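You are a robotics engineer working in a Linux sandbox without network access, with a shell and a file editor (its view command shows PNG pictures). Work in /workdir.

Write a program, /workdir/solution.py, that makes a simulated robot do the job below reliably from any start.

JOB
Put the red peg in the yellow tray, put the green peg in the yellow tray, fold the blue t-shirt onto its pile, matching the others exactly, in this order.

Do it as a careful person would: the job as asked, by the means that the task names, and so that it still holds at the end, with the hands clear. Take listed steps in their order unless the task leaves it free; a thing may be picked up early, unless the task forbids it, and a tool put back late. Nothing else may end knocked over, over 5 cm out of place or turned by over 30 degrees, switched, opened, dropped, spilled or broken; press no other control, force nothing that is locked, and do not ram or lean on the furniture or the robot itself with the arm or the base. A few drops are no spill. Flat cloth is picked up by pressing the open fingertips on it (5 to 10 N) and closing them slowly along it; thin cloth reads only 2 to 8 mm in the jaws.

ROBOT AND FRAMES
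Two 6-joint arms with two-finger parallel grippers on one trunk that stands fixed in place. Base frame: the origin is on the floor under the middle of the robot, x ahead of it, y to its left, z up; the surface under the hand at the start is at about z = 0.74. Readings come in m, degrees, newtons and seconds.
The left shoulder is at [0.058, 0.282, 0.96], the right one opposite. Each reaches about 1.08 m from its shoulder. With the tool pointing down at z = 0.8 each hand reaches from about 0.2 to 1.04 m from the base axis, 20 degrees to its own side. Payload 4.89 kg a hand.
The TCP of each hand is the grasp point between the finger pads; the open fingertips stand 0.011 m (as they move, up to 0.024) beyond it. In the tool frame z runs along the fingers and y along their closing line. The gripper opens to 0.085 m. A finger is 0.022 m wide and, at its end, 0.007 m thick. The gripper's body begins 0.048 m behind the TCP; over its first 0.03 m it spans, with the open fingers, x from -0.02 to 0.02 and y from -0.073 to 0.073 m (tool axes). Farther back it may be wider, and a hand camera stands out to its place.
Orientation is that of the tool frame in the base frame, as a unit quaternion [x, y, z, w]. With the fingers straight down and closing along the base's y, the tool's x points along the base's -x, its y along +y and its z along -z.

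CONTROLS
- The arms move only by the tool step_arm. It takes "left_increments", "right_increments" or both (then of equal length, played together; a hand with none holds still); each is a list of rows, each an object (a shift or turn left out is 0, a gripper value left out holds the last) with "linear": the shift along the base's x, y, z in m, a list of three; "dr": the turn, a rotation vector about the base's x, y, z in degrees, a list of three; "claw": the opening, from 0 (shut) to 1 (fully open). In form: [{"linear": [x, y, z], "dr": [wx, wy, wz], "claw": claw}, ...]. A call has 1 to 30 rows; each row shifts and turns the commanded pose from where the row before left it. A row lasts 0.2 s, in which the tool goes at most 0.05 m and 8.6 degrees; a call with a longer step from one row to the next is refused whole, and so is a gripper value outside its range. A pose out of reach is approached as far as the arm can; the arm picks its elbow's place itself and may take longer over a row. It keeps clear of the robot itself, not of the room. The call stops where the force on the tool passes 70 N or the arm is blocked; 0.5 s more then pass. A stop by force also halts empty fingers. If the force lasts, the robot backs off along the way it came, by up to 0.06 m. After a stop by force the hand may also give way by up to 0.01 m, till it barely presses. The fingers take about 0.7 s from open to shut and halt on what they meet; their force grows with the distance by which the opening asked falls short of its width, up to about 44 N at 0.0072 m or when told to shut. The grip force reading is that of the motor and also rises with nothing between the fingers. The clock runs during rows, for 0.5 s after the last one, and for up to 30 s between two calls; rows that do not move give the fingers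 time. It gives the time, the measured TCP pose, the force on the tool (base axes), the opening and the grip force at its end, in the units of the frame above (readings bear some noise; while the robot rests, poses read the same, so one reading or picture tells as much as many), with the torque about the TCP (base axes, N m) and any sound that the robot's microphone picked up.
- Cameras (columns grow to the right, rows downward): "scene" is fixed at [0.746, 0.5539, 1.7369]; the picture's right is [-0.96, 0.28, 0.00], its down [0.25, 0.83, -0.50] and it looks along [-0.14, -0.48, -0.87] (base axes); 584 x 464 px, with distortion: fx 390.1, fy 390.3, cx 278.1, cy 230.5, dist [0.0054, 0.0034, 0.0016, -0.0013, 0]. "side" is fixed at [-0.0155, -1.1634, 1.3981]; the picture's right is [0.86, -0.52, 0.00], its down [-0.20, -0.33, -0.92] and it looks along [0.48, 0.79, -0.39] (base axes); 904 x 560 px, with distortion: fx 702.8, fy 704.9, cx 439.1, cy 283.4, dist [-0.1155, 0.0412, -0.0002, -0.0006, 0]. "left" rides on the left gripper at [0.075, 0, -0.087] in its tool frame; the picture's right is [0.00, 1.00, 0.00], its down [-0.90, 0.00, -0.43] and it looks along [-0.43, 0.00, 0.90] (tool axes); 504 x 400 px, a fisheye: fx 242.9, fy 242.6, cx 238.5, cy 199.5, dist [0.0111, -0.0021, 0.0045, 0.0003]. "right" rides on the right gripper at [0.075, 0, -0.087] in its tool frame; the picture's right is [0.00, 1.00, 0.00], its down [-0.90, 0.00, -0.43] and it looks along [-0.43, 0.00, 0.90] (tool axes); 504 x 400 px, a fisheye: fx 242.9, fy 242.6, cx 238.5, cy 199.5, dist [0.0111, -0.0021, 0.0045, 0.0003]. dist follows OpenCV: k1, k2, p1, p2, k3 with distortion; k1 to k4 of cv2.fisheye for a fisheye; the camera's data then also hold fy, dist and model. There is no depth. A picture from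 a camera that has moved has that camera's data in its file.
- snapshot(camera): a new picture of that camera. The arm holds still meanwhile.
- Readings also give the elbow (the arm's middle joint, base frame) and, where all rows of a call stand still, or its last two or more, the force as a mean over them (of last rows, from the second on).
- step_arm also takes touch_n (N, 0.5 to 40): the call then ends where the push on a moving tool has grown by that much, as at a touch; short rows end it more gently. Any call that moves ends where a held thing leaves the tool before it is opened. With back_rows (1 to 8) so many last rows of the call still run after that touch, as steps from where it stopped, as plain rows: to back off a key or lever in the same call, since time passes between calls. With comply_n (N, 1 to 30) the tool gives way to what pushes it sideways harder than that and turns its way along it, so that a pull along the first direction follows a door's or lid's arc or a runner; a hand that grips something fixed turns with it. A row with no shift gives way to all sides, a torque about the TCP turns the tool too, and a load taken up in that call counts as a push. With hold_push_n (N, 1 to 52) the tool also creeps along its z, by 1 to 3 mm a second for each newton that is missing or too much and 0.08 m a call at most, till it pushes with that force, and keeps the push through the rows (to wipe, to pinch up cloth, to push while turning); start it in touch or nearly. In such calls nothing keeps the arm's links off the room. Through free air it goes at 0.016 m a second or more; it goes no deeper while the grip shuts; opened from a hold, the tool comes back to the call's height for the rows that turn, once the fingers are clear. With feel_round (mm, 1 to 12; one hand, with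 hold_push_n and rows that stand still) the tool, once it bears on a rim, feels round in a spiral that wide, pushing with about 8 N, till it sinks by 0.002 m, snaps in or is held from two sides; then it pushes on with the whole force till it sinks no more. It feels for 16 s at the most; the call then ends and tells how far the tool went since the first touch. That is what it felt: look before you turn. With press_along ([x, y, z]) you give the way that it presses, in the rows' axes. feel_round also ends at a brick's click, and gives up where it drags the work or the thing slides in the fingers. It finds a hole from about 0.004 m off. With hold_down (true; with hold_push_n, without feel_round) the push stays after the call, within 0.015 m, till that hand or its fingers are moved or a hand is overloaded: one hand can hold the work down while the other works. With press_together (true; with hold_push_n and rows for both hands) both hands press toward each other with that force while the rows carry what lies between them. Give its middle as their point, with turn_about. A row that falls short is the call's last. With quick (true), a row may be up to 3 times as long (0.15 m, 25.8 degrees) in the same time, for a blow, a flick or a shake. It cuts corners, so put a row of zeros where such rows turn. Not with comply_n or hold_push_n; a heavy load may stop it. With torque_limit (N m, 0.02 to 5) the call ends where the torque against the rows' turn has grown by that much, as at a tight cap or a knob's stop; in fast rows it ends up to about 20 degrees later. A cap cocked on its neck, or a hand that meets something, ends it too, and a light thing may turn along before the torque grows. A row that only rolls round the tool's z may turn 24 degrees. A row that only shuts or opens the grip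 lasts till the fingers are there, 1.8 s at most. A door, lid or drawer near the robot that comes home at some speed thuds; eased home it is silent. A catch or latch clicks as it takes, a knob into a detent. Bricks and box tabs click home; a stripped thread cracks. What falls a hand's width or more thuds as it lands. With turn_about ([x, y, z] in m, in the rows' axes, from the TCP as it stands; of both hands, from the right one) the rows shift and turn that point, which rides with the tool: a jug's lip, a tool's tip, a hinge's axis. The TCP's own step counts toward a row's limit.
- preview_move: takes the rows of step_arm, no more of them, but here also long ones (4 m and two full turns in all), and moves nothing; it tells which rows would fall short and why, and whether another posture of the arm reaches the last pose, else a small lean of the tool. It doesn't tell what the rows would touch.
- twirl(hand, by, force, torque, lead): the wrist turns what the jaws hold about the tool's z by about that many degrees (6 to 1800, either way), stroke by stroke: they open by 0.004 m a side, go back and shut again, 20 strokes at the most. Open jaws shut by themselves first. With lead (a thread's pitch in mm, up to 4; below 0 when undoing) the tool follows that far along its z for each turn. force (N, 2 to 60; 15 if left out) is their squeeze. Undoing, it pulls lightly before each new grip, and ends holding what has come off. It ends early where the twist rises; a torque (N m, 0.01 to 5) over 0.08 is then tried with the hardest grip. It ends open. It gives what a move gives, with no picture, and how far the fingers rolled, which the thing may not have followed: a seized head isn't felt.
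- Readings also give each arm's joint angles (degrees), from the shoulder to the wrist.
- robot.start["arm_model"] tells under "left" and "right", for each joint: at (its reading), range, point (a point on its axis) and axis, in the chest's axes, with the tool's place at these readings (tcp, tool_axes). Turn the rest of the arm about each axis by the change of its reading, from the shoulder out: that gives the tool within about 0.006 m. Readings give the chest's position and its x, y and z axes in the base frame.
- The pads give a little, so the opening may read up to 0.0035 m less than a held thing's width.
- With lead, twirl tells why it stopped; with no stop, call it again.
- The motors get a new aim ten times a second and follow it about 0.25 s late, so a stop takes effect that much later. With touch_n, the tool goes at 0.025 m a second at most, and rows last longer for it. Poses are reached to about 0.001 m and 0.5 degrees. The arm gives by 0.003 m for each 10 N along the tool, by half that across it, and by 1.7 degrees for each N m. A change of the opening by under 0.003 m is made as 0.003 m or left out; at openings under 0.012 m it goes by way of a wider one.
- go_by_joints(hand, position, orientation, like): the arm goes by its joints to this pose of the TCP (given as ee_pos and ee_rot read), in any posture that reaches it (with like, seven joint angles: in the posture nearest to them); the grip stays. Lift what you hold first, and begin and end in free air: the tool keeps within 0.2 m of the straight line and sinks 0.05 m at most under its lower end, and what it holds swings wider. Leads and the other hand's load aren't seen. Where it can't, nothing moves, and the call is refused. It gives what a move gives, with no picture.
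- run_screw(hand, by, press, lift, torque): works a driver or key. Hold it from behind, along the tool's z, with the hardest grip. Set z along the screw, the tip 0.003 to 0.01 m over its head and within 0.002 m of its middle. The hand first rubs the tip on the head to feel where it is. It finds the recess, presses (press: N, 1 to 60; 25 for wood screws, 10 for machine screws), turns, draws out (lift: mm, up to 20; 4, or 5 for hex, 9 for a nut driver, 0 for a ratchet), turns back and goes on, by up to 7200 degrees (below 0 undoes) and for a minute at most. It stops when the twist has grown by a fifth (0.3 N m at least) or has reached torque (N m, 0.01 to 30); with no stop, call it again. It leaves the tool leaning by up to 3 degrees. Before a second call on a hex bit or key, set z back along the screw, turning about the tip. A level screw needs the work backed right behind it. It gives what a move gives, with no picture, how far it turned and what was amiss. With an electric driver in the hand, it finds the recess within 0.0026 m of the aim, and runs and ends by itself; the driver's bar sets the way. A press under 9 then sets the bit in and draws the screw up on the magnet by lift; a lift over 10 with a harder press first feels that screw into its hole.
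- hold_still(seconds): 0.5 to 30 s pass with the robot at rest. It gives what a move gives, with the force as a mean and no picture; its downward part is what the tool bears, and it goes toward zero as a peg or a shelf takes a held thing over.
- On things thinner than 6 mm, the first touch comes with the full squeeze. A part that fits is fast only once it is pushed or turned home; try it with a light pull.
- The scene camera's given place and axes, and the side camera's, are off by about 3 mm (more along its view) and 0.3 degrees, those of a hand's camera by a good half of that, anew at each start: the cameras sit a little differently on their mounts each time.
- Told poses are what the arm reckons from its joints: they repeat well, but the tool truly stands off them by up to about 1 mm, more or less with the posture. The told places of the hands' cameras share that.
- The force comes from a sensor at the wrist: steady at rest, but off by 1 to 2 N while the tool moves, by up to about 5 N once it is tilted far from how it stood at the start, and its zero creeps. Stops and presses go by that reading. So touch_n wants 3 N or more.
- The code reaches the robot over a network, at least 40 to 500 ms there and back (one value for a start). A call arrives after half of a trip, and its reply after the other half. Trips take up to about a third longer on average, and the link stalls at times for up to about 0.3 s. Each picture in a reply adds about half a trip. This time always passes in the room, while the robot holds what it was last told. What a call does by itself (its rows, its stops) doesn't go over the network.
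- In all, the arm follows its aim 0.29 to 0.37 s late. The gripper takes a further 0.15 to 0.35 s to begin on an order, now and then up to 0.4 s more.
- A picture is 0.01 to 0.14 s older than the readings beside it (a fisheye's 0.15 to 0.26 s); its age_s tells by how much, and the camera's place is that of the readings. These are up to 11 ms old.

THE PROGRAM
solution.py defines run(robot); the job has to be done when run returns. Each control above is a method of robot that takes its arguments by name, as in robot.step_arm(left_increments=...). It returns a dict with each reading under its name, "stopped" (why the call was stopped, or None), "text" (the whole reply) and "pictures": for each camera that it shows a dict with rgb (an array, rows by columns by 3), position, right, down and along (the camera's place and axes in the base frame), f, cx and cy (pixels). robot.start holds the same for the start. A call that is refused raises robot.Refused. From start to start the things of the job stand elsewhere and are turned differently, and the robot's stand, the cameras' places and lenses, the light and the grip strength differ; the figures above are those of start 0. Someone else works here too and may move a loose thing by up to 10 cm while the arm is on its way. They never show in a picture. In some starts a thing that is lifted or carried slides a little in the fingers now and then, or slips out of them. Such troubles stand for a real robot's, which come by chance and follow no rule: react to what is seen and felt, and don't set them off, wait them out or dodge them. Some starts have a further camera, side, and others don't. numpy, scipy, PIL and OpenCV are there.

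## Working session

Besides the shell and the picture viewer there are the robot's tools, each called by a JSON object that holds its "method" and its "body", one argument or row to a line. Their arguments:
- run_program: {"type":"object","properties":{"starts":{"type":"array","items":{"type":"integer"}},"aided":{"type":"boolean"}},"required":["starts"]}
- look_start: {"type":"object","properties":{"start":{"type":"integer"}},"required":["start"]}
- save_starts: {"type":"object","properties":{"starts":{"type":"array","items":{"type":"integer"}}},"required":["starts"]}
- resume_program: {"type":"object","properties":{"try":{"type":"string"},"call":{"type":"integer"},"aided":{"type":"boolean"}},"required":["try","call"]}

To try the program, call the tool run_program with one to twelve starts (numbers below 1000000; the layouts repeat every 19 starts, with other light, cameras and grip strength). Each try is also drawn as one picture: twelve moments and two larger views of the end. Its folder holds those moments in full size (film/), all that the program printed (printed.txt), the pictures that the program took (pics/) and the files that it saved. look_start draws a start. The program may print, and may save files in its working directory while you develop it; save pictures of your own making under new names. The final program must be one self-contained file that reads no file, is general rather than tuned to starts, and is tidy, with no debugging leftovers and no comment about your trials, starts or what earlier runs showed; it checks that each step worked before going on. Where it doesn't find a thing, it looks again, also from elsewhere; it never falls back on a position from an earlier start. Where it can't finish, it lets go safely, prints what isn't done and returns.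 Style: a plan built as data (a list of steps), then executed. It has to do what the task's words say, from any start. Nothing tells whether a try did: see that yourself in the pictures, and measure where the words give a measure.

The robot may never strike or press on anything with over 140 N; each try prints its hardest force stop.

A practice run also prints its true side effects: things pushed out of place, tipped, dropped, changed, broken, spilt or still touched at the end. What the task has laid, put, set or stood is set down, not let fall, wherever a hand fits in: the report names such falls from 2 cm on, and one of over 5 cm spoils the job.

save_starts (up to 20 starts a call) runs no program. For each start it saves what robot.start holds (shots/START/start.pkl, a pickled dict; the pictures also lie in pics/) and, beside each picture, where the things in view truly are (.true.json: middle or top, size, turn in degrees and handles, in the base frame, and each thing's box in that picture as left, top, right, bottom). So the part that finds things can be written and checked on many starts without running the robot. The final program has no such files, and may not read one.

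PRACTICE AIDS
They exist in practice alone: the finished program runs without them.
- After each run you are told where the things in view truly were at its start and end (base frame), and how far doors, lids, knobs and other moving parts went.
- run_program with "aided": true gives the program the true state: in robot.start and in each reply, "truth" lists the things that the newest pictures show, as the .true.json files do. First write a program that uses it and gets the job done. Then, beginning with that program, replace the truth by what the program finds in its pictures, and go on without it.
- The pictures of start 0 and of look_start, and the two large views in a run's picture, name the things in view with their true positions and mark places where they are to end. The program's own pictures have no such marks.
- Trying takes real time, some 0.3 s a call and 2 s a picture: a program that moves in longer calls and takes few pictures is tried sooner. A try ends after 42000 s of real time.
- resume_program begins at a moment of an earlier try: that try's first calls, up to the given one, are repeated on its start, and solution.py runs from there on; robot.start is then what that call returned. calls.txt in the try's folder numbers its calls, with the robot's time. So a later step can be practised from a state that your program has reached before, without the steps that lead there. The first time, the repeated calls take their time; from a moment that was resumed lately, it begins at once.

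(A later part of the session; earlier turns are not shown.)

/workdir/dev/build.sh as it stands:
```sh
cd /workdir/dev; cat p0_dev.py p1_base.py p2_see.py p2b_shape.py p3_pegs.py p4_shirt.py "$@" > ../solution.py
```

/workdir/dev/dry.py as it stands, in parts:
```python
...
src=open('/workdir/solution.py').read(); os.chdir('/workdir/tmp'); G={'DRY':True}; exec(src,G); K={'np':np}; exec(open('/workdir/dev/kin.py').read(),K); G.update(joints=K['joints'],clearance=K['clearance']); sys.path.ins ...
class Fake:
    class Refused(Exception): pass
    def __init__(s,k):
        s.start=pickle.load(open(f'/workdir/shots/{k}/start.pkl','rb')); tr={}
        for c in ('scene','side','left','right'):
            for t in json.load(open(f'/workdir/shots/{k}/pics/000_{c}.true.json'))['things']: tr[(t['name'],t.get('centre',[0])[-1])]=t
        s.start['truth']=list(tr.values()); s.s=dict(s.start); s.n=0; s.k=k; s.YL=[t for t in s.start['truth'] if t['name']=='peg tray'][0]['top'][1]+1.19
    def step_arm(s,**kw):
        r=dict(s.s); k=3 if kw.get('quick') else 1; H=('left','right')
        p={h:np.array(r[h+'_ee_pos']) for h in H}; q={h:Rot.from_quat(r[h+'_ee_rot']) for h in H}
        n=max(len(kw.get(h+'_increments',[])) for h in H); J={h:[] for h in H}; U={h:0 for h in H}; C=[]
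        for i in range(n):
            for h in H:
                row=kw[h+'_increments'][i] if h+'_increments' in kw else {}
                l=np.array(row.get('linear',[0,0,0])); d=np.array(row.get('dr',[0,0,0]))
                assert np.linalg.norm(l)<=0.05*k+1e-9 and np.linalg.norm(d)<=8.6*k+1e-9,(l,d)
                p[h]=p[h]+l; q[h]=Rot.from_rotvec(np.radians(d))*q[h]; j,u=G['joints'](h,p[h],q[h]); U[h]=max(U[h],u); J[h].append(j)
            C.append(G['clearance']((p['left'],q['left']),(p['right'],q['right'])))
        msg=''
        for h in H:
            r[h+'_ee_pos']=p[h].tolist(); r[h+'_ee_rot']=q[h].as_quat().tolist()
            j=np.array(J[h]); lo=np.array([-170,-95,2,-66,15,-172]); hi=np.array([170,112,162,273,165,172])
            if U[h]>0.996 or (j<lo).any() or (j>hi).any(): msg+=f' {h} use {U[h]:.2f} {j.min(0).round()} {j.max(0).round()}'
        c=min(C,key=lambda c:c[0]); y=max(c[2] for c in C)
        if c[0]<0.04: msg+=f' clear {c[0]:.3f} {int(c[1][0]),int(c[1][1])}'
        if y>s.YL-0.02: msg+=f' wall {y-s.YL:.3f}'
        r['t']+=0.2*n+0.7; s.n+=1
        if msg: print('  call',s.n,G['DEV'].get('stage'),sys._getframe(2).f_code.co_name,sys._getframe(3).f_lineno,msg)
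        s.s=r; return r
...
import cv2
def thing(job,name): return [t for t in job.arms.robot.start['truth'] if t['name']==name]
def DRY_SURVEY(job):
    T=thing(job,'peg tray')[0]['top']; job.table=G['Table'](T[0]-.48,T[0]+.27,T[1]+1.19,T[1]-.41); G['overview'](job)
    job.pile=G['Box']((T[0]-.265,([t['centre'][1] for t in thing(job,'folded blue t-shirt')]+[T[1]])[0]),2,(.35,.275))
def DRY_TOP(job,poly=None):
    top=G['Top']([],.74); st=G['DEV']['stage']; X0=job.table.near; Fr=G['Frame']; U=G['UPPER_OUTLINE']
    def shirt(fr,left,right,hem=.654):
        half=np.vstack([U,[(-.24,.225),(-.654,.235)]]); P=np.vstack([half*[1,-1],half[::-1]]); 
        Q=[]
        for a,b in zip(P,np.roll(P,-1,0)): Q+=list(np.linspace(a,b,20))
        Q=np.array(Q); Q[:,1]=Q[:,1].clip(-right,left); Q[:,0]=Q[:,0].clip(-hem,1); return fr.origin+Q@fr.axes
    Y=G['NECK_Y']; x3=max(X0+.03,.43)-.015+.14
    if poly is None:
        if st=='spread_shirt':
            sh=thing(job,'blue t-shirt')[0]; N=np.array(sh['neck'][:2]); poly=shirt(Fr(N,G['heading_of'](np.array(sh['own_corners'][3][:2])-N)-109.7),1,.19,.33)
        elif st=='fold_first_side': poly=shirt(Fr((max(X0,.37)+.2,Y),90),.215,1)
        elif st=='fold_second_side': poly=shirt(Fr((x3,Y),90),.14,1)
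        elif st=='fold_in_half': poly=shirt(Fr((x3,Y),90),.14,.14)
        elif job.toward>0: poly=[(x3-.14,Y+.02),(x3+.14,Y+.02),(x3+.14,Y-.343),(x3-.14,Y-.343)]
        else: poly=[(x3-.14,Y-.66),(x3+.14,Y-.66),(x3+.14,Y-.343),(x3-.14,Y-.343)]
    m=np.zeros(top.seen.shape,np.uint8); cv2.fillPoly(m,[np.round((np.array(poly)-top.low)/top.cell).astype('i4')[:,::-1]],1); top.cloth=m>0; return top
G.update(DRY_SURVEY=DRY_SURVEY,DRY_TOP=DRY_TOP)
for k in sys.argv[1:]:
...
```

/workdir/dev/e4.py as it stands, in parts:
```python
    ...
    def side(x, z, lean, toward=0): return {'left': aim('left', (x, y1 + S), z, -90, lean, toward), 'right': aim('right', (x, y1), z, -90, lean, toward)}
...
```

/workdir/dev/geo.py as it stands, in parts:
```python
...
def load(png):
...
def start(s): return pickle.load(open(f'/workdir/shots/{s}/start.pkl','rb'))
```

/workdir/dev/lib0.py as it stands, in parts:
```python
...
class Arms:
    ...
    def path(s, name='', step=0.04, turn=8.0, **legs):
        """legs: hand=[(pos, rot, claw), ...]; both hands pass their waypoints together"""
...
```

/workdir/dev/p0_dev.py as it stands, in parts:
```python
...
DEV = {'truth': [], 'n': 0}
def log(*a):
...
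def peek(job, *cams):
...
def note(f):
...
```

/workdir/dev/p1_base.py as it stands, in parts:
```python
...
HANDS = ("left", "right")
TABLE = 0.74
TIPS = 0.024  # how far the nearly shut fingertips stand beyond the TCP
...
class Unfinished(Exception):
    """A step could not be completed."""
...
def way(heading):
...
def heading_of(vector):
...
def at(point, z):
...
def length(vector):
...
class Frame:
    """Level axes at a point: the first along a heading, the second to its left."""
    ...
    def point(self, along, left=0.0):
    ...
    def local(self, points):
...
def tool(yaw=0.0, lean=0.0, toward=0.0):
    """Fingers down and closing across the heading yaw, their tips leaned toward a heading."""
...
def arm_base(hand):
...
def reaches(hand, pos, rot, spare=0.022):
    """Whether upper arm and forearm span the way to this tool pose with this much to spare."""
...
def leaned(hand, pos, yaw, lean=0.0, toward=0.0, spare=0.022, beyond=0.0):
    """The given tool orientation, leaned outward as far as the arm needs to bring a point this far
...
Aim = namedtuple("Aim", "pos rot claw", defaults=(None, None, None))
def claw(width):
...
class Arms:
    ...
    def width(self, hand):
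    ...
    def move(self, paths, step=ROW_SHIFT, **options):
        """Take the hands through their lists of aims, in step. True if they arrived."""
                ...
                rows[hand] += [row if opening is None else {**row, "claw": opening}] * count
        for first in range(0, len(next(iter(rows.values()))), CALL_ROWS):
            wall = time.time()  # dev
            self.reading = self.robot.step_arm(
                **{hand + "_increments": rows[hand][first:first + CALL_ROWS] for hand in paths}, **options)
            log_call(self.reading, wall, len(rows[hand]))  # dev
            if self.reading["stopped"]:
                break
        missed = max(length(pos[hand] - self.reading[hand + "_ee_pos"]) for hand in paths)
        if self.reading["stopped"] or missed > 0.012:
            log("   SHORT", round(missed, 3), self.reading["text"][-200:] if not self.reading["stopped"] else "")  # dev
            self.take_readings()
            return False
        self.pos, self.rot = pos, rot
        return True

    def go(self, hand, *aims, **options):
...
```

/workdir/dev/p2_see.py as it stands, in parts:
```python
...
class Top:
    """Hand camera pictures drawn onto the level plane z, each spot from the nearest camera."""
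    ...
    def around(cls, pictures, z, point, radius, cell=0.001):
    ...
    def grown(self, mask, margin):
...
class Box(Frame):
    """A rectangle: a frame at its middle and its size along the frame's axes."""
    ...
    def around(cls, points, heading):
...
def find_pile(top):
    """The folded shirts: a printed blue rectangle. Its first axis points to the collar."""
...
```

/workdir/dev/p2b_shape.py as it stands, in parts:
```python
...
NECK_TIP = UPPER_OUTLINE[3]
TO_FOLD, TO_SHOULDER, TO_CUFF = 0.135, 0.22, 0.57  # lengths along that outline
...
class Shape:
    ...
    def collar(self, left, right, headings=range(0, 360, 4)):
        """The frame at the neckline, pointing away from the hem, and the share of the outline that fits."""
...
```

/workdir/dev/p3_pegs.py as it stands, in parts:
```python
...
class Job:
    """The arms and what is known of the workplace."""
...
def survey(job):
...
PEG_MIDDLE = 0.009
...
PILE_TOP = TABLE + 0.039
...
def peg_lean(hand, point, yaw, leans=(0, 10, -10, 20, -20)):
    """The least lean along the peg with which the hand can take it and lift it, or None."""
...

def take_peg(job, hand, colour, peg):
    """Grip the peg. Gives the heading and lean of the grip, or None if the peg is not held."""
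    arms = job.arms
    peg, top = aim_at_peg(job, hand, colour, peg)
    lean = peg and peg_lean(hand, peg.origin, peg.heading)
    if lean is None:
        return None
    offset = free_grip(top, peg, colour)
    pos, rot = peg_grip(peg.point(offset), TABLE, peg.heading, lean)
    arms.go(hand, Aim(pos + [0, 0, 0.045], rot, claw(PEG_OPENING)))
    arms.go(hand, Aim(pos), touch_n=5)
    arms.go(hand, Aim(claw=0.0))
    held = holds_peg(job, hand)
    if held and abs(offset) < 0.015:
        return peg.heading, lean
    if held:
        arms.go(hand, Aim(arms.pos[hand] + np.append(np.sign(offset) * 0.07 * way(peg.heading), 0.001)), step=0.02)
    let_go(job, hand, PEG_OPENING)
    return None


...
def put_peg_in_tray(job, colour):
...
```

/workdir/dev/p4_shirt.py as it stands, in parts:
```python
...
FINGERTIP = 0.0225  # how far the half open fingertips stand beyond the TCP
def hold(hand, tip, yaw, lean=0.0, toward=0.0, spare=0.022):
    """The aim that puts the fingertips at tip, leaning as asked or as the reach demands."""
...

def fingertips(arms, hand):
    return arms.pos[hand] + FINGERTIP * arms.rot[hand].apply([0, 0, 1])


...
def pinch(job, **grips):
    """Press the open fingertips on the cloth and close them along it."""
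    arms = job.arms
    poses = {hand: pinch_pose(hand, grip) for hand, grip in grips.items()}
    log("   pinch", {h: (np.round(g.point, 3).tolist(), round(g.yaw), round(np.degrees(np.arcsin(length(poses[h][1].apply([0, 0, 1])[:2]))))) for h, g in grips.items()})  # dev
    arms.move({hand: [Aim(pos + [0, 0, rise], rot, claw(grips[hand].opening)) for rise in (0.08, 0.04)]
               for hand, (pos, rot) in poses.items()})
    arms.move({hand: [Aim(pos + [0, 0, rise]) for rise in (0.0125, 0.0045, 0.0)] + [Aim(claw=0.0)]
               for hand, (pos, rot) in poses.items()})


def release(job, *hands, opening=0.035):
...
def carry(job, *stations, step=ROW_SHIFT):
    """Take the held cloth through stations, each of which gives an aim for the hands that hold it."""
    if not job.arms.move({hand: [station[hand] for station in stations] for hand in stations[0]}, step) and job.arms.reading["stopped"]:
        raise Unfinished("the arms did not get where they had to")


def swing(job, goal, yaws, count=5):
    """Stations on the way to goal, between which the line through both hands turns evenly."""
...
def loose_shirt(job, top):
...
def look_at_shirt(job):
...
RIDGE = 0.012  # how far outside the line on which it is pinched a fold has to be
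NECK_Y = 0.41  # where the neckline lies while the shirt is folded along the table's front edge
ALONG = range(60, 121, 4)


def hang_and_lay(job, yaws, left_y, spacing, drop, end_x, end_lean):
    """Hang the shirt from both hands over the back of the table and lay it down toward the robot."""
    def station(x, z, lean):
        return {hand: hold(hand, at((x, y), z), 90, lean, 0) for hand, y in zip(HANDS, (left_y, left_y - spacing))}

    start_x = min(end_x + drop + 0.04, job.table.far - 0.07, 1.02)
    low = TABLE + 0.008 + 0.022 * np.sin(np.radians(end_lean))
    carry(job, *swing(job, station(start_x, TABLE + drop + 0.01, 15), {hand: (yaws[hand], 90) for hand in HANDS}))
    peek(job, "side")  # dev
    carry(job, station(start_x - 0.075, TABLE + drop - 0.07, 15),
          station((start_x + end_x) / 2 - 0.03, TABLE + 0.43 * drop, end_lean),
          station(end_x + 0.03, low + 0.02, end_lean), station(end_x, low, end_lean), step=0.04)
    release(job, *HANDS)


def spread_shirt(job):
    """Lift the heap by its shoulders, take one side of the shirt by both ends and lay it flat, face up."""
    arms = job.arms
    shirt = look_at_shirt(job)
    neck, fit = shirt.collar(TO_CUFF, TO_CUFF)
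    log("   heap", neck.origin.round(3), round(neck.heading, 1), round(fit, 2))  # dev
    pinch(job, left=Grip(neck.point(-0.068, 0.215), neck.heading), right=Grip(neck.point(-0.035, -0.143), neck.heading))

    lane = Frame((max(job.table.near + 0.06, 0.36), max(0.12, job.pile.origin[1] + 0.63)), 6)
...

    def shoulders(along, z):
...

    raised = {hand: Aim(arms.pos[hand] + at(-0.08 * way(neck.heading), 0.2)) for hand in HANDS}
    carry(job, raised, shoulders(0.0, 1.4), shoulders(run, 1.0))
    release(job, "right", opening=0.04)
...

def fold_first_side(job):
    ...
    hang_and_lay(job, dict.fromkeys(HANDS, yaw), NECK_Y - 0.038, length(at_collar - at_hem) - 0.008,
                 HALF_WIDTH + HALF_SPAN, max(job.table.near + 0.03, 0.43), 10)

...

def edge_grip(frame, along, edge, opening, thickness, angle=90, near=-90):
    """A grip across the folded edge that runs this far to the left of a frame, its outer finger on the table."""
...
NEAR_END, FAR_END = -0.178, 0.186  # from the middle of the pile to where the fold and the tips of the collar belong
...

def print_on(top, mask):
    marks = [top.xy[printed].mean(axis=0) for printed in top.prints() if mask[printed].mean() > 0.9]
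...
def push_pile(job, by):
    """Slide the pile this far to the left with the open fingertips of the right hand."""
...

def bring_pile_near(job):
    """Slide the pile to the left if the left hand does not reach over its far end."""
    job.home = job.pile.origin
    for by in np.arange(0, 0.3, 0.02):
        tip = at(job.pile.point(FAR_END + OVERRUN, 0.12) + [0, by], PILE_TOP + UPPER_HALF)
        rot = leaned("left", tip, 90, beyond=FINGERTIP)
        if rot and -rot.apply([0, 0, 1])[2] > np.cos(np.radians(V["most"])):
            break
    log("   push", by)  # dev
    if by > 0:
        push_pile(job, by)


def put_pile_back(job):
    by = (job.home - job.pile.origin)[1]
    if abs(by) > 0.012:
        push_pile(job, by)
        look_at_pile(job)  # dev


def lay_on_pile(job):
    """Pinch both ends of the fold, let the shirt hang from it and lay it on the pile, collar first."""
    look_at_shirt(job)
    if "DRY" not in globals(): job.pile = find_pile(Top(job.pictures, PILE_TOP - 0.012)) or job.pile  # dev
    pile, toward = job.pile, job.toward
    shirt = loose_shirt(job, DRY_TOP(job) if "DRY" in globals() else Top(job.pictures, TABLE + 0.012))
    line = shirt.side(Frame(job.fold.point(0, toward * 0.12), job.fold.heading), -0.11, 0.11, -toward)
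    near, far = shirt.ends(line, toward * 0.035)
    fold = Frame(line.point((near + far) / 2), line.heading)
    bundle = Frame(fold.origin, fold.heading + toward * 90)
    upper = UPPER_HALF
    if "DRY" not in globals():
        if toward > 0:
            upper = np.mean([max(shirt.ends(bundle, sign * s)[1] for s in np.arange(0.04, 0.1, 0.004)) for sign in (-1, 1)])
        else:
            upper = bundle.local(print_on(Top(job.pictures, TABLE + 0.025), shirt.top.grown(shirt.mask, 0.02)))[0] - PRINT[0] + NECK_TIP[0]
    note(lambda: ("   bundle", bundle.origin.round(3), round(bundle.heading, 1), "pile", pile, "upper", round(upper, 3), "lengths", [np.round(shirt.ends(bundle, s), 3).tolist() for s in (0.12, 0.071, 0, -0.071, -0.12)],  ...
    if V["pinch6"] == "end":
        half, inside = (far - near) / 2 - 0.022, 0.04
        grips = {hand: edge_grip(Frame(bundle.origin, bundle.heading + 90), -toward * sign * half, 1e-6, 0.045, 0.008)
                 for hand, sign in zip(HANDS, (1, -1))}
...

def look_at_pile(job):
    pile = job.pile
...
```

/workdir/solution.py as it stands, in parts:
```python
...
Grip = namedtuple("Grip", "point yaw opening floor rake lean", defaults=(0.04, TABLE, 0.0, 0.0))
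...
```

View /tmp/a.png

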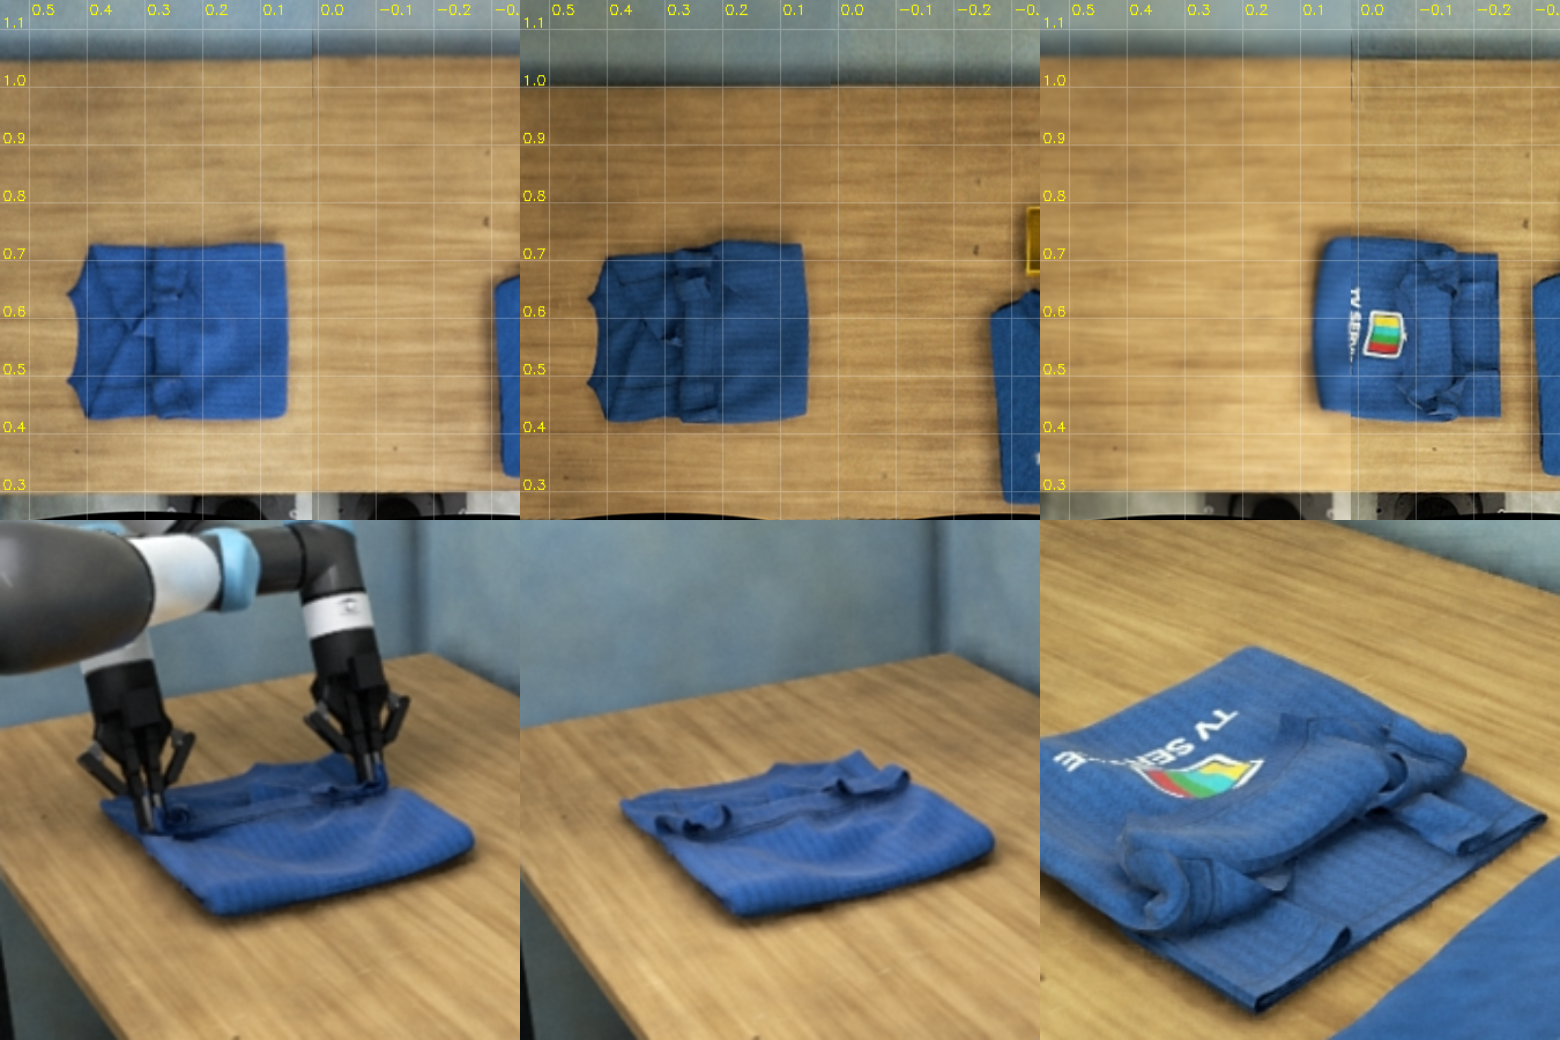

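```bash
cd /workdir/dev && cat > t2.py <<'E'
import numpy as np,json,glob
exec(open('p1_base.py').read())
P={0:(.514,-.444),1:(.471,-.409),2:(.56,-.574),3:(.522,-.486),4:(.611,-.525),5:(.517,-.503),6:(.612,-.467),7:(.569,-.564),8:(.564,-.543),9:(.56,-.519),10:(.57,-.424),11:(.513,-.527),12:(.508,-.448),13:(.572,-.586),14:(.664,-.576),16:(.616,-.575),17:(.52,-.443)}
for k,(x,y) in P.items():
    out=[]
    for by in (0,.04,.08,.12,.16):
        r=leaned('left',np.array([x+.1,y+.095+by,.8]),0,spare=.01,beyond=.0225)
        out.append(None if r is None else round(np.degrees(np.arccos(-r.apply([0,0,1])[2]))))
    print(k,out)
for xf in (.62,.66,.70,.745):
    print('far edge',xf,[(y,[ next((l for l in range(0,40,4) if reaches('left',np.array([xf-.03,y,.765]),tool(-90,*( (length(t),heading_of(t)) for t in [l*way(-90)+rk*way(180)]).__next__()),.015)),None) for rk in (0,9,18)]) for y in (-.225,-.15,-.08)])
for k in range(19):
    tr={}
    for c in ('scene','left','side'):
        for f in glob.glob(f'/workdir/shots/{k}/pics/000_{c}.true.json'):
            for t in json.load(open(f))['things']: tr[t['name']]=t
    print(k,[round(length(np.array((tr[n].get('centre') or tr[n].get('middle') or tr[n]['top'])[:2])-[.06,.42]),2) for n in tr if 'peg' in n and 'tray' not in n], round(tr['peg tray']['top'][0]-.48,2), round(tr['peg tray']['top'][1]+1.19,2))
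E
python3 t2.py
```

```text
0 [10, 2, 0, 0, 0]
1 [0, 0, 0, 0, 0]
2 [50, 35, 24, 18, 10]
3 [18, 10, 3, 0, 0]
4 [44, 32, 22, 16, 10]
5 [21, 13, 5, 0, 0]
6 [27, 19, 13, 6, 0]
7 [49, 34, 24, 16, 10]
8 [39, 27, 19, 11, 5]
9 [31, 22, 14, 6, 0]
10 [13, 6, 0, 0, 0]
11 [26, 16, 10, 2, 0]
12 [8, 2, 0, 0, 0]
13 [None, 40, 29, 21, 13]
14 [None, None, 50, 36, 27]
16 [None, 50, 36, 26, 18]
17 [10, 3, 0, 0, 0]
far edge 0.62 [(-0.225, [0, 0, 0]), (-0.15, [0, 0, 0]), (-0.08, [0, 0, 0])]
far edge 0.66 [(-0.225, [0, 0, 4]), (-0.15, [0, 0, 0]), (-0.08, [0, 0, 0])]
far edge 0.7 [(-0.225, [0, 4, 12]), (-0.15, [0, 0, 0]), (-0.08, [0, 0, 0])]
far edge 0.745 [(-0.225, [4, 16, 24]), (-0.15, [0, 0, 8]), (-0.08, [0, 0, 0])]
0 [0.65, 0.71] 0.3 0.75
1 [0.58, 0.39] 0.25 0.8
2 [0.58, 0.85] 0.35 0.65
3 [0.63, 0.79] 0.3 0.7
4 [0.66, 0.86] 0.4 0.7
5 [0.64, 0.77] 0.3 0.7
6 [0.69, 0.49] 0.4 0.7
7 [0.66, 0.83] 0.35 0.65
8 [0.84, 0.72] 0.35 0.65
9 [0.62, 0.47] 0.35 0.7
10 [0.62, 0.65] 0.35 0.75
11 [0.42, 0.69] 0.3 0.7
12 [0.44, 0.61] 0.3 0.75
13 [0.59, 0.72] 0.35 0.6
14 [0.76, 0.76] 0.45 0.6
15 [0.51, 0.73] 0.3 0.7
16 [0.61, 0.8] 0.4 0.65
17 [0.47, 0.58] 0.3 0.75
18 [0.48, 0.46] 0.25 0.75
```

```bash
cd /workdir/dev && cp p4_shirt.py p4_shirt_015.txt && python3 - <<'E'
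s=open('p4_shirt.py').read()
head=s[:s.index('def edge_grip')]
push=s[s.index('def print_on'):s.index('def bring_pile_near')]
look=s[s.index('def look_at_pile'):]
head=head.replace('''NECK_Y = 0.41  # where the neckline lies while the shirt is folded along the table's front edge
''','')
head=head.replace('''def hang_and_lay(''','''def neck_y(job):
    """Where the neckline lies while the shirt is folded along the table's front edge."""
    return float(np.clip(job.pile.origin[1] + 0.9, 0.43, 0.46))


def hang_and_lay(''')
head=head.replace('NECK_Y','neck_y(job)').replace('max(job.table.near + 0.03, 0.43), 10)','max(job.table.near + 0.025, 0.39), 10)')
head=head.replace('''    carry(job, raised, shoulders(0.0, 1.4), shoulders(run, 1.0))''','''    carry(job, raised, *[shoulders(0.0, 1.4)] * 3, shoulders(0.08, 1.395), shoulders(run, 1.0))''')
head=head.replace('''    if not job.arms.move({hand: [station[hand] for station in stations] for hand in stations[0]}, step) and job.arms.reading["stopped"]:
''','''    if not job.arms.move({hand: [station[hand] for station in stations] for hand in stations[0]}, step) and (job.arms.reading["stopped"] or job.arms.missed > 0.04):
''')
head=head.replace('''    arms.move({hand: [Aim(pos + [0, 0, rise], rot, claw(grips[hand].opening)) for rise in (0.08, 0.04)]
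               for hand, (pos, rot) in poses.items()})
    arms.move({hand: [Aim(pos + [0, 0, rise]) for rise in (0.0125, 0.0045, 0.0)] + [Aim(claw=0.0)]
               for hand, (pos, rot) in poses.items()})
''','''    carry(job, *({hand: Aim(pos + [0, 0, rise], rot, claw(grips[hand].opening)) for hand, (pos, rot) in poses.items()}
                 for rise in (0.08, 0.04)))
    arms.move({hand: [Aim(pos + [0, 0, rise]) for rise in (0.0125, 0.0045, 0.0)] + [Aim(claw=0.0)]
               for hand, (pos, rot) in poses.items()})
    tighten(job, *grips)


def tighten(job, *hands):
    arms = job.arms
    weak = [hand for hand in hands if arms.reading[hand + "_finger_force"] < 15 and arms.width(hand) > 0.001]
    if weak and V["tighten"] == 1:
        arms.move({hand: [Aim(arms.pos[hand] + [0, 0, 0.006], claw=0.0)] for hand in weak})
    if weak and V["tighten"] == 2:
        arms.move({hand: [Aim(arms.pos[hand] + [0, 0, 0.006]), Aim(claw=0.0)] for hand in weak})


Edge = namedtuple("Edge", "point outward yaw")


def tip_reach(gap):
    """How far the fingertips stand beyond the TCP at this opening."""
    return TIPS - 0.0575 + np.sqrt(0.0575 ** 2 - (gap / 2 - 0.006) ** 2)


def scoop_aims(hand, edge, gaps, thickness):
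    """Aims that keep the inner fingertip pressed on the cloth while the outer one closes in along the table."""
    inner = edge.point - (gaps[0] - V["outside"]) * way(edge.outward)
    for lean in sorted(range(-24, 25, 4), key=abs):
        aims = []
        for gap in gaps:
            rake = min(np.degrees(np.arcsin(thickness / (gap + 0.007))), V["rake"]) * (V["outside"] > 0)
            tilt = lean * way(edge.yaw) - rake * way(edge.outward)
            rot = tool(edge.yaw, length(tilt), heading_of(tilt))
            height = thickness - gap / 2 * np.sin(np.radians(rake)) + 0.0105 * np.sin(np.radians(abs(lean))) - 0.002
            tip = at(inner + (gap / 2 + V["sym"] * (gaps[0] - gap) / 2) * way(edge.outward), TABLE + height)
            aims.append(Aim(tip - tip_reach(gap) * rot.apply([0, 0, 1]), rot, claw(gap)))
        if all(reaches(hand, aim.pos, aim.rot, 0.015) for aim in aims):
            log("   scoop", hand, np.round(edge.point, 3), round(edge.yaw), "lean", lean)  # dev
            return aims
    raise Unfinished("the shirt lies out of reach")


def scoop(job, edges, gaps, thickness):
    """Gather all layers of an edge into each hand."""
    aims = {hand: scoop_aims(hand, edge, gaps, thickness) for hand, edge in edges.items()}

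    def over(rise):
        return {hand: path[0]._replace(pos=path[0].pos + [0, 0, rise]) for hand, path in aims.items()}

    carry(job, over(0.08), over(0.04))
    carry(job, over(0.014), over(0.005), over(0.0))
    peek(job, *HANDS)  # dev
    job.arms.move({hand: path[1:] + [Aim(claw=0.0)] for hand, path in aims.items()}, 0.005)
    tighten(job, *edges)
''')
new='''NEAR_END, FAR_END = -0.177, 0.183  # from the middle of the pile to where the fold and the tips of the collar belong
PRINT = np.array([-0.216, 0.005])  # from the neckline
UPPER_HALF = FAR_END - NEAR_END
HALF_FOLD = 0.025  # how much cloth the half fold takes up in its bend


def fold_in_half(job):
    """Take both shoulder corners and turn them over onto the hem."""
    shirt = look_at_shirt(job)
    neck, fit = shirt.collar(TO_FOLD, TO_FOLD, ALONG)
    sides = {"left": shirt.side(neck, -0.6, -0.08, -1), "right": shirt.side(neck, -0.6, -0.08, 1)}
    strip = Frame(np.mean([side.origin for side in sides.values()], axis=0), np.mean([side.heading for side in sides.values()]))
    note(lambda: ("   strip", neck.origin.round(3), round(neck.heading, 1), round(fit, 2), [round(float(s.heading), 1) for s in sides.values()], strip.local(neck.origin).round(3), "widths", [np.round(shirt.ends(Frame(strip.point(u), strip.heading + 90)), 3).tolist() for u in (-0.035, -0.15, -0.3, -0.45, -0.6)]))  # dev
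    alpha, gaps = V["alpha"], V["gaps5"]
    hem = np.mean([shirt.ends(strip, left)[0] for left in (-0.11, 0.0, 0.11)])
    crease = (NECK_TIP[0] + hem) / 2 - (UPPER_HALF - (NECK_TIP[0] - hem - HALF_FOLD) / 2)
    signs = dict(zip(HANDS, (-1, 1)))
    edges, starts, ends = {}, {}, {}
    for hand, sign in signs.items():
        corner = strip.local(strip.point(shirt.ends(strip, sign * 0.12)[1] - 0.006,
                                         shirt.ends(Frame(strip.point(-0.045), strip.heading + 90))[sign > 0]))
        corner -= (0.011 * max(alpha - 55, 0) / 35, sign * 0.011 * max(35 - alpha, 0) / 35)
        outward = strip.heading + sign * alpha
        edges[hand] = Edge(strip.point(*corner), outward, outward - 90)
        inside = (gaps[0] - 0.007) * way(sign * alpha)
        starts[hand] = corner - inside
        ends[hand] = strip.local(sides[hand].point(2 * crease - starts[hand][0], -inside[1] - sign * 0.003))
        log("     ", hand, "corner", corner.round(3), "start", starts[hand].round(3), "end", ends[hand].round(3), "hem", round(hem, 3))  # dev
    job.strip = Frame(strip.point(hem), strip.heading)
    V.update(outside=0.004, sym=0)
    scoop(job, edges, gaps, 0.004)

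    def station(share, height, turn):
        aims = {}
        for hand, sign in signs.items():
            place = starts[hand] + share * (ends[hand] - starts[hand])
            z = TABLE + 0.02 + height * (starts[hand][0] - crease)
            yaw = strip.heading - 90 + sign * heading_of((way(alpha)[0], way(alpha)[1] * way(turn)[0]))
            lean = min(np.degrees(np.arcsin(way(alpha)[1] * way(turn)[1])), 55)
            tilt = lean * way(yaw + 90 - sign * 90) + V["tip5"] * share ** 3 * way(strip.heading - sign * 45)
            aims[hand] = hold(hand, at(strip.point(*place), z), yaw, length(tilt), heading_of(tilt))
        return aims

    carry(job, station(0.05, 0.14, 35), station(0.2, 0.45, 80), station(0.42, 0.88, 92), step=0.04)
    peek(job, "side")  # dev
    carry(job, station(0.58, 0.88, 100), station(0.85, 0.3, 140), station(1.0, 0.0, 180), step=0.04)
    peek(job, "side")  # dev
    release(job, *HANDS)


def see_bundle(job):
    """The folded shirt and a frame in the middle of its fold that points to its collar."""
    look_at_shirt(job)
    shirt = loose_shirt(job, DRY_TOP(job) if "DRY" in globals() else Top(job.pictures, TABLE + 0.014))
    sides = [shirt.side(job.strip, 0.04, 0.24, sign) for sign in (-1, 1)]
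    middle = Frame(np.mean([side.origin for side in sides], axis=0), np.mean([side.heading for side in sides]) - 180)
    bundle = Frame(middle.point(np.mean([shirt.ends(middle, left)[0] for left in (-0.09, 0, 0.09)])), middle.heading)
    note(lambda: ("   bundle", bundle.origin.round(3), round(bundle.heading, 1), "hem", bundle.local(job.strip.origin).round(3), "lengths", [np.round(shirt.ends(bundle, s), 3).tolist() for s in (0.12, 0.071, 0, -0.071, -0.12)], "widths", [np.round(shirt.ends(Frame(bundle.point(u), bundle.heading + 90)), 3).tolist() for u in (0.03, 0.15, 0.25)]))  # dev
    note(lambda: ("   neck by print", (bundle.local(print_on(Top(job.pictures, TABLE + 0.025), shirt.top.grown(shirt.mask, 0.02))) - PRINT).round(3)))  # dev
    return shirt, bundle


def slide_bundle(job):
    """Press on both ends of the fold and slide the folded shirt to where the left hand reaches its open end."""
    by = V["slide"]
    if not by:
        return
    shirt, bundle = see_bundle(job)

    def station(back, height):
        return {hand: Aim(at(bundle.point(0.05 - back, sign * 0.1), TABLE + height + tip_reach(0.04)), tool(bundle.heading + 90), claw(0.04))
                for hand, sign in zip(HANDS, (1, -1))}

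    carry(job, station(0, 0.1), station(0, 0.05))
    carry(job, station(0, 0.02), station(0, 0.011), station(0, 0.007))
    carry(job, station(by, 0.007), station(by, 0.07), step=0.025)
    job.strip = Frame(job.strip.point(by), job.strip.heading)
    job.slid = bundle.local(job.strip.point(-by))[0]


'''+push+'''def bring_pile_near(job):
    """Slide the pile to the left if the left hand does not reach where it has to lay the shirt."""
    job.home = job.pile.origin
    for by in np.arange(0, 0.3, 0.02):
        rot = leaned("left", at(job.pile.point(0.105, 0.095) + [0, by], PILE_TOP + 0.02), 0, spare=0.01, beyond=FINGERTIP)
        if rot and -rot.apply([0, 0, 1])[2] > np.cos(np.radians(55)):
            break
    log("   push", by)  # dev
    if by > 0:
        push_pile(job, by + 0.015)
        job.pile = Box(job.pile.origin - [0, 0.015], job.pile.heading, job.pile.size)


def put_pile_back(job):
    by = (job.home - job.pile.origin)[1]
    if abs(by) > 0.012:
        push_pile(job, by)
        look_at_pile(job)  # dev


def see_pile(job):
    found = find_pile(Top.around(job.pictures, PILE_TOP - 0.012, job.pile.origin, 0.26, 0.002))
    log("   pile", job.pile, "->", found)  # dev
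    if found and length(found.origin - job.pile.origin) < 0.12 and found.size[1] < 0.3:
        job.pile = found
    return job.pile


def lay_on_pile(job):
    """Scoop up all layers at both shoulders, lift the folded shirt and lay it on the pile, fold first."""
    shirt, bundle = see_bundle(job)
    pile = job.pile if "DRY" in globals() else see_pile(job)
    gaps = V["gaps6"]
    V.update(outside=V["outside6"], sym=V["sym6"])
    drop = (job.slid if V["slide"] else bundle.local(job.strip.origin)[0]) - 0.018
    upper = max(shirt.ends(bundle, left)[1] for left in np.arange(-0.09, 0.09, 0.004)) + 0.004
    signs = dict(zip(HANDS, (1, -1)))
    sides = dict(zip(HANDS, shirt.ends(Frame(bundle.point(drop), bundle.heading + 90))[::-1]))
    scoop(job, {hand: Edge(bundle.point(drop, sides[hand]), bundle.heading + sign * 90, bundle.heading)
                for hand, sign in signs.items()}, gaps, V["thick6"])
    peek(job, "side")  # dev
    inside = gaps[0] - V["outside"] - 0.008 - 0.25 * V["sym"] * gaps[0]

    def station(frame, floor, along, height, forward=0.0, inward=15.0):
        aims = {}
        for hand, sign in signs.items():
            tilt = np.array([forward, -sign * inward]) @ frame.axes
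            aims[hand] = hold(hand, at(frame.point(along, sides[hand] - sign * inside), floor + height), frame.heading,
                              length(tilt), heading_of(tilt), 0.01)
        return aims

    carry(job, station(bundle, TABLE, drop - 0.015, 0.06), station(bundle, TABLE, drop - 0.09, 0.19),
          station(bundle, TABLE, 0.09, drop + 0.11, 0, 5))
    peek(job, "side")  # dev
    near = (NEAR_END + FAR_END - min(max(upper, 0.33), 0.375)) / 2
    end = near + drop
    yaws = dict.fromkeys(HANDS, (bundle.heading, pile.heading))
    carry(job, *swing(job, station(pile, PILE_TOP, near - 0.01, drop + 0.05, 0, 5), yaws))
    peek(job)  # dev
    lean = V["lean6"]
    carry(job, station(pile, PILE_TOP, near + 0.005, drop - 0.015, 0, 5), station(pile, PILE_TOP, end - 0.12, 0.145, lean * 0.6),
          station(pile, PILE_TOP, end - 0.025, 0.06, lean), station(pile, PILE_TOP, end, 0.024, lean, V["inward6"]), step=0.035)
    peek(job)  # dev
    release(job, *HANDS, opening=0.05)
    look_at_pile(job)


'''+look
open('p4_shirt.py','w').write(head+new)

s=open('p1_base.py').read()
s=s.replace('''        missed = max(length(pos[hand] - self.reading[hand + "_ee_pos"]) for hand in paths)
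        if self.reading["stopped"] or missed > 0.012:
            log("   SHORT", round(missed, 3), self.reading["text"][-200:] if not self.reading["stopped"] else "")  # dev
''','''        self.missed = max(length(pos[hand] - self.reading[hand + "_ee_pos"]) for hand in paths)
        if self.reading["stopped"] or self.missed > 0.012:
            log("   SHORT", round(self.missed, 3), " / ".join(l for l in self.reading["text"].splitlines() if "short" in l or "joints allow" in l or "reach" in l)[:400])  # dev
''')
open('p1_base.py','w').write(s)

s=open('p3_pegs.py').read()
s=s.replace('''def take_peg(job, hand, colour, peg):''','''def draw_peg_near(job, hand, peg):
    """Press the shut fingertips on a peg that lies too far away to be gripped, and draw it toward the arm."""
    arms = job.arms
    aim = hold(hand, at(peg.origin, TABLE + PEG_MIDDLE), 90 if hand == "left" else -90)
    arms.go(hand, Aim(aim.pos + [0, 0, 0.04], aim.rot, 0.0))
    arms.go(hand, Aim(aim.pos), touch_n=4)
    near = arms.pos[hand] + at(0.14 * way(heading_of(arm_base(hand) - aim.pos)), 0)
    arms.go(hand, Aim(near), Aim(near + [0, 0, 0.1]), step=0.025)


def take_peg(job, hand, colour, peg):''')
s=s.replace('''    lean = peg and peg_lean(hand, peg.origin, peg.heading)
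    if lean is None:
        return None
''','''    lean = peg and peg_lean(hand, peg.origin, peg.heading)
    if lean is None:
        if peg:
            draw_peg_near(job, hand, peg)
        return None
''')
open('p3_pegs.py','w').write(s)
E
cat > e11.py <<'E'
V = {}
BASE = dict(tighten=1, alpha=50, gaps5=(0.042, 0.029, 0.016), tip5=0, rake=18, slide=0, gaps6=(0.055, 0.042, 0.029, 0.017), outside6=0.005, sym6=0, thick6=0.008, lean6=35, inward6=20)
VARIANTS = {0: dict(),
            1: dict(alpha=68, tighten=2, slide=0.12, gaps6=(0.068, 0.055, 0.042, 0.029, 0.017), inward6=35),
            17: dict(alpha=30, tighten=2, gaps6=(0.06, 0.046, 0.032, 0.018), outside6=-0.008),
            4: dict(alpha=50, tip5=25, slide=0.15, inward6=35),
            9: dict(alpha=50, gaps5=(0.03, 0.016), tighten=2, gaps6=(0.045, 0.031, 0.017), lean6=25, inward6=10),
            16: dict(alpha=60, gaps5=(0.05, 0.038, 0.026, 0.015), slide=0.15, sym6=1, gaps6=(0.065, 0.05, 0.035, 0.02))}
STARTS = {0.5833: 0, 0.5542: 1, 0.6604: 2, 0.6826: 3, 0.614: 4, 0.5296: 5, 0.5288: 6, 0.4187: 7, 0.6126: 8, 0.6709: 9, 0.5623: 10, 0.5207: 11, 0.6293: 12, 0.6236: 13, 0.6528: 14, 0.6049: 15, 0.6354: 16, 0.6657: 17, 0.5907: 18}
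def run(robot):
    job = Job(robot); k = STARTS.get(robot.start['left_ee_pos'][0])
    V.update(BASE); V.update(VARIANTS.get(k, {}))
    try:
        if 'DRY' in globals(): DRY_SURVEY(job)
        else:
            survey(job)
            for c in ('red', 'green'): put_peg_in_tray(job, c)
    except Unfinished as e:
        print('pegs:', e)
    try:
        for stage in (spread_shirt, fold_first_side, fold_second_side, fold_in_half, slide_bundle, bring_pile_near, lay_on_pile, put_pile_back):
            log('STAGE', stage.__name__); DEV['stage'] = stage.__name__; stage(job)
    except Exception as e:
        import traceback; log(traceback.format_exc()); print(repr(e))
        if 'DRY' in globals(): raise
E
python3 - <<'E'
s=open('dry.py').read()
s=s.replace("Y=G['NECK_Y']; x3=max(X0+.03,.43)-.015+.14","Y=G['neck_y'](job); x3=max(X0+.025,.39)+.138; H=90+NOISE")
s=s.replace("Y),90)","Y),H)")
a=s.index("        elif job.toward>0"); b=s.index("    m=np.zeros")
s=s[:a]+"""        else:
            f=Fr(job.strip.origin,job.strip.heading); poly=[f.point(-.06,-.14),f.point(-.06,.14),f.point(.293,.14),f.point(.293,-.14)]
"""+s[b:]
s=s.replace("class Fake:","NOISE=float(os.environ.get('NOISE',0))\nclass Fake:")
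s=s.replace("j=np.array(J[h]);","j=np.array(J[h]); j[:,5]=np.unwrap(j[:,5],period=360);")
s=s.replace("r['t']+=0.2*n+0.7;","r['text']=''; r['stopped']=None; r['t']+=0.2*n+0.7;")
open('dry.py','w').write(s)
E
sh build.sh e11.py; cd ..; python3 dev/dry.py 0 1 17 4 9 16 14 13 2>&1 | tail -80
```

```text
start 0
  call 55 fold_in_half carry 934  clear -0.073 (1, 6)
  call 57 fold_in_half carry 936  clear 0.009 (1, 6)
  t 119.8
start 1
  call 55 fold_in_half carry 934  clear -0.041 (1, 6)
  call 57 fold_in_half carry 936  clear -0.004 (1, 6)
  call 64 slide_bundle carry 964  clear 0.009 (5, 6)
  call 65 slide_bundle carry 965  clear 0.009 (5, 6)
  call 66 slide_bundle carry 966  clear -0.005 (5, 6)
  call 67 lay_on_pile overview 781  clear 0.002 (5, 6)
  call 78 lay_on_pile carry 1042  clear 0.017 (5, 6)
  call 80 lay_on_pile carry 1048  clear 0.013 (5, 6)
  t 132.4
start 17
  call 49 fold_in_half carry 734  clear 0.036 (1, 5)
  call 55 fold_in_half carry 934  clear -0.056 (1, 6)
  call 57 fold_in_half carry 936  clear -0.014 (2, 6)
  call 68 lay_on_pile scoop 1029  clear 0.014 (5, 6)
  call 69 lay_on_pile tighten 738  clear 0.014 (5, 6)
  call 71 lay_on_pile carry 1042  clear 0.022 (5, 6)
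  call 73 lay_on_pile carry 1048  clear 0.023 (5, 6)
  t 120.2
start 4
  call 55 fold_in_half carry 934  clear -0.057 (1, 6)
  call 57 fold_in_half carry 936  clear 0.032 (1, 6)
  call 64 slide_bundle carry 964  clear 0.011 (5, 6)
  call 65 slide_bundle carry 965  clear 0.011 (5, 6)
  call 66 slide_bundle carry 966  clear -0.006 (5, 6)
  call 67 lay_on_pile overview 781  clear 0.002 (5, 6)
  call 80 lay_on_pile carry 1048  clear 0.035 (5, 6)
  t 130.8
start 9
  call 49 fold_in_half carry 734  clear 0.038 (3, 6)
  call 55 fold_in_half carry 934  clear -0.059 (1, 6)
  call 57 fold_in_half carry 936  clear 0.030 (1, 6)
  t 120.0
start 16
  call 55 fold_in_half carry 934  clear -0.041 (1, 6)
  call 57 fold_in_half carry 936  clear 0.021 (1, 6)
  call 64 slide_bundle carry 964  clear 0.011 (5, 6)
  call 65 slide_bundle carry 965  clear 0.011 (5, 6)
  call 66 slide_bundle carry 966  clear -0.006 (5, 6)
  call 67 bring_pile_near go 985  clear 0.012 (5, 6)
  t 151.2
start 14
  call 49 fold_in_half carry 734  wall -0.008
  call 50 fold_in_half carry 735  wall -0.008
  call 53 fold_in_half scoop 921  wall -0.001
  call 54 fold_in_half tighten 738  wall -0.001
  call 55 fold_in_half carry 934  clear -0.056 (1, 6)
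  call 57 fold_in_half carry 936  clear 0.010 (2, 6)
  t 138.1
start 13
  call 49 fold_in_half carry 734  clear 0.032 (3, 6) wall -0.012
  call 50 fold_in_half carry 735  wall -0.012
  call 53 fold_in_half scoop 921  wall -0.005
  call 54 fold_in_half tighten 738  wall -0.005
  call 55 fold_in_half carry 934  clear -0.053 (1, 6)
  call 57 fold_in_half carry 936  clear 0.027 (1, 6)
  t 137.9
```

```bash
cd /workdir/dev && python3 - <<'E'
s=open('p4_shirt.py').read()
s=s.replace('''    def station(share, height, turn):''','''    def station(share, height, turn, ahead=0.0):''')
s=s.replace('''            aims[hand] = hold(hand, at(strip.point(*place), z), yaw, length(tilt), heading_of(tilt))
''','''            rot = tool(yaw, length(tilt), heading_of(tilt))
            rot = rot * Rotation.from_euler("x", ahead * (hand == "right"), degrees=True)
            tip = at(strip.point(*place), z)
            aims[hand] = hold(hand, tip, *angles_of(rot))
''')
s=s.replace("station(0.05, 0.14, 35), station(0.2, 0.45, 80), station(0.42, 0.88, 92), step","station(0.05, 0.14, 35, 35), station(0.2, 0.45, 80, 55), station(0.42, 0.88, 92, 40), step")
s=s.replace("station(0.58, 0.88, 100),","station(0.58, 0.88, 100, 20),")
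s=s.replace('''def fingertips(''','''def angles_of(rot):
    """The yaw, the lean and the heading of the lean of a tool orientation."""
    fingers = rot.apply([0, 0, 1])
    lean, toward = np.degrees(np.arccos(-fingers[2])), heading_of(fingers)
    return np.degrees((tool(0, lean, toward).inv() * rot).as_rotvec()[2]) * -1, lean, toward


def fingertips(''')
s=s.replace('''        return {hand: Aim(at(bundle.point(0.05 - back, sign * 0.1), TABLE + height + tip_reach(0.04)), tool(bundle.heading + 90), claw(0.04))
''','''        return {hand: hold(hand, at(bundle.point(0.05 - back, sign * 0.115), TABLE + height + 0.0015), bundle.heading + 90, 8, bundle.heading - sign * 90)._replace(claw=claw(0.04))
''')
open('p4_shirt.py','w').write(s)
E
sh build.sh e11.py; cd ..; python3 - <<'E'
G={'DRY':1}; exec(open('solution.py').read(),G); import numpy as np
print(G['angles_of'](G['tool'](35,40,70)), G['angles_of'](G['tool'](-70,10,170)))
r=G['tool'](0,50,0)*G['Rotation'].from_euler('x',40,degrees=True); print(r.apply([0,0,1]).round(2), r.apply([1,0,0]).round(2), G['angles_of'](r))
E
python3 dev/dry.py 0 1 17 4 9 16 2>&1 | tail -80
```

```text
(np.float64(35.00000000000001), np.float64(39.99999999999999), 70.00000000000001) (np.float64(-70.00000000000001), np.float64(9.999999999999975), 170.0)
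[ 0.59 -0.64 -0.49] [-0.64 -0.   -0.77] (np.float64(-19.26513953180216), np.float64(60.50129576889634), -47.60591395513534)
<string>:662: RuntimeWarning: invalid value encountered in arccos
start 0
  call 55 fold_in_half carry 944  clear -0.087 (1, 4)
  call 57 fold_in_half carry 946  clear -0.076 (1, 6)
  t 120.0
start 1
  call 55 fold_in_half carry 944  clear -0.088 (2, 4)
ValueError('Found zero norm quaternions in `quat`.')
Traceback (most recent call last):
  File "/workdir/dev/dry.py", line 63, in <module>
    f=Fake(int(k)); print('start',k); G['run'](f); print('  t',round(f.s['t'],1))
                                      ~~~~~~~~^^^
  File "<string>", line 1097, in run
  File "<string>", line 946, in fold_in_half
  File "<string>", line 941, in station
  File "<string>", line 663, in angles_of
  File "<string>", line 91, in tool
  File "scipy/spatial/transform/_rotation.pyx", line 2692, in scipy.spatial.transform._rotation.Rotation.__mul__
  File "scipy/spatial/transform/_rotation.pyx", line 870, in scipy.spatial.transform._rotation.Rotation.__init__
ValueError: Found zero norm quaternions in `quat`.
```

```bash
cd /workdir/dev && python3 - <<'E'
s=open('p4_shirt.py').read()
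s=s.replace('Rotation.from_euler("x", ahead * (hand == "right"), degrees=True)','Rotation.from_euler("x", -ahead * (hand == "right"), degrees=True)')
s=s.replace('np.degrees(np.arccos(-fingers[2])), heading_of(fingers)','heading_of((-fingers[2], length(fingers[:2]))), heading_of(fingers)')
open('p4_shirt.py','w').write(s)
E
sh build.sh e11.py; cd ..; python3 dev/dry.py 0 1 17 4 9 16 2>&1 | tail -80
```

```text
start 0
  t 120.4
start 1
  call 55 fold_in_half carry 944  clear 0.021 (5, 6)
  call 78 lay_on_pile carry 1052  clear 0.017 (5, 6)
  call 80 lay_on_pile carry 1058  clear 0.013 (5, 6)
  t 133.4
start 17
  call 49 fold_in_half carry 741  clear 0.036 (1, 5)
  call 68 lay_on_pile scoop 1039  clear 0.014 (5, 6)
  call 69 lay_on_pile tighten 745  clear 0.014 (5, 6)
  call 71 lay_on_pile carry 1052  clear 0.022 (5, 6)
  call 73 lay_on_pile carry 1058  clear 0.023 (5, 6)
  t 120.8
start 4
  call 80 lay_on_pile carry 1058  clear 0.035 (5, 6)
  t 131.6
start 9
  call 49 fold_in_half carry 741  clear 0.038 (3, 6)
  t 120.6
start 16
  t 151.8
```

```bash
cd /workdir/dev && cat > air.sh <<'E'
# air.sh exp : builds a solution that makes all shirt moves 8 cm above the table on made-up outlines
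cd /workdir/dev
python3 - "$1" <<'P'
import sys
d=open('dry.py').read(); top=d[d.index('def thing('):d.index('def DRY_SURVEY')]+d[d.index('def DRY_TOP'):d.index('G.update(DRY_SURVEY')]
open('/workdir/tmp/air.py','w').write(open(sys.argv[1]).read()+'\nDRY=1\nG=globals()\n'+top+'''
def peek(*a): pass
def DRY_SURVEY(job):
    global TABLE, PILE_TOP, NOISE
    survey(job); TABLE+=.08; PILE_TOP+=.08; Grip.__new__.__defaults__=(0.04,TABLE,0.0,0.0)
    NOISE=(int(job.arms.robot.start['left_ee_pos'][0]*1e4)%3-1)*4
    job.arms.picture=lambda c: job.pictures[0]
''')
P
sh build.sh ../tmp/air.py
E
sh air.sh e11.py; cd ..; python3 -c "
import ast; ast.parse(open('solution.py').read())"
```

```text
(no output)
```

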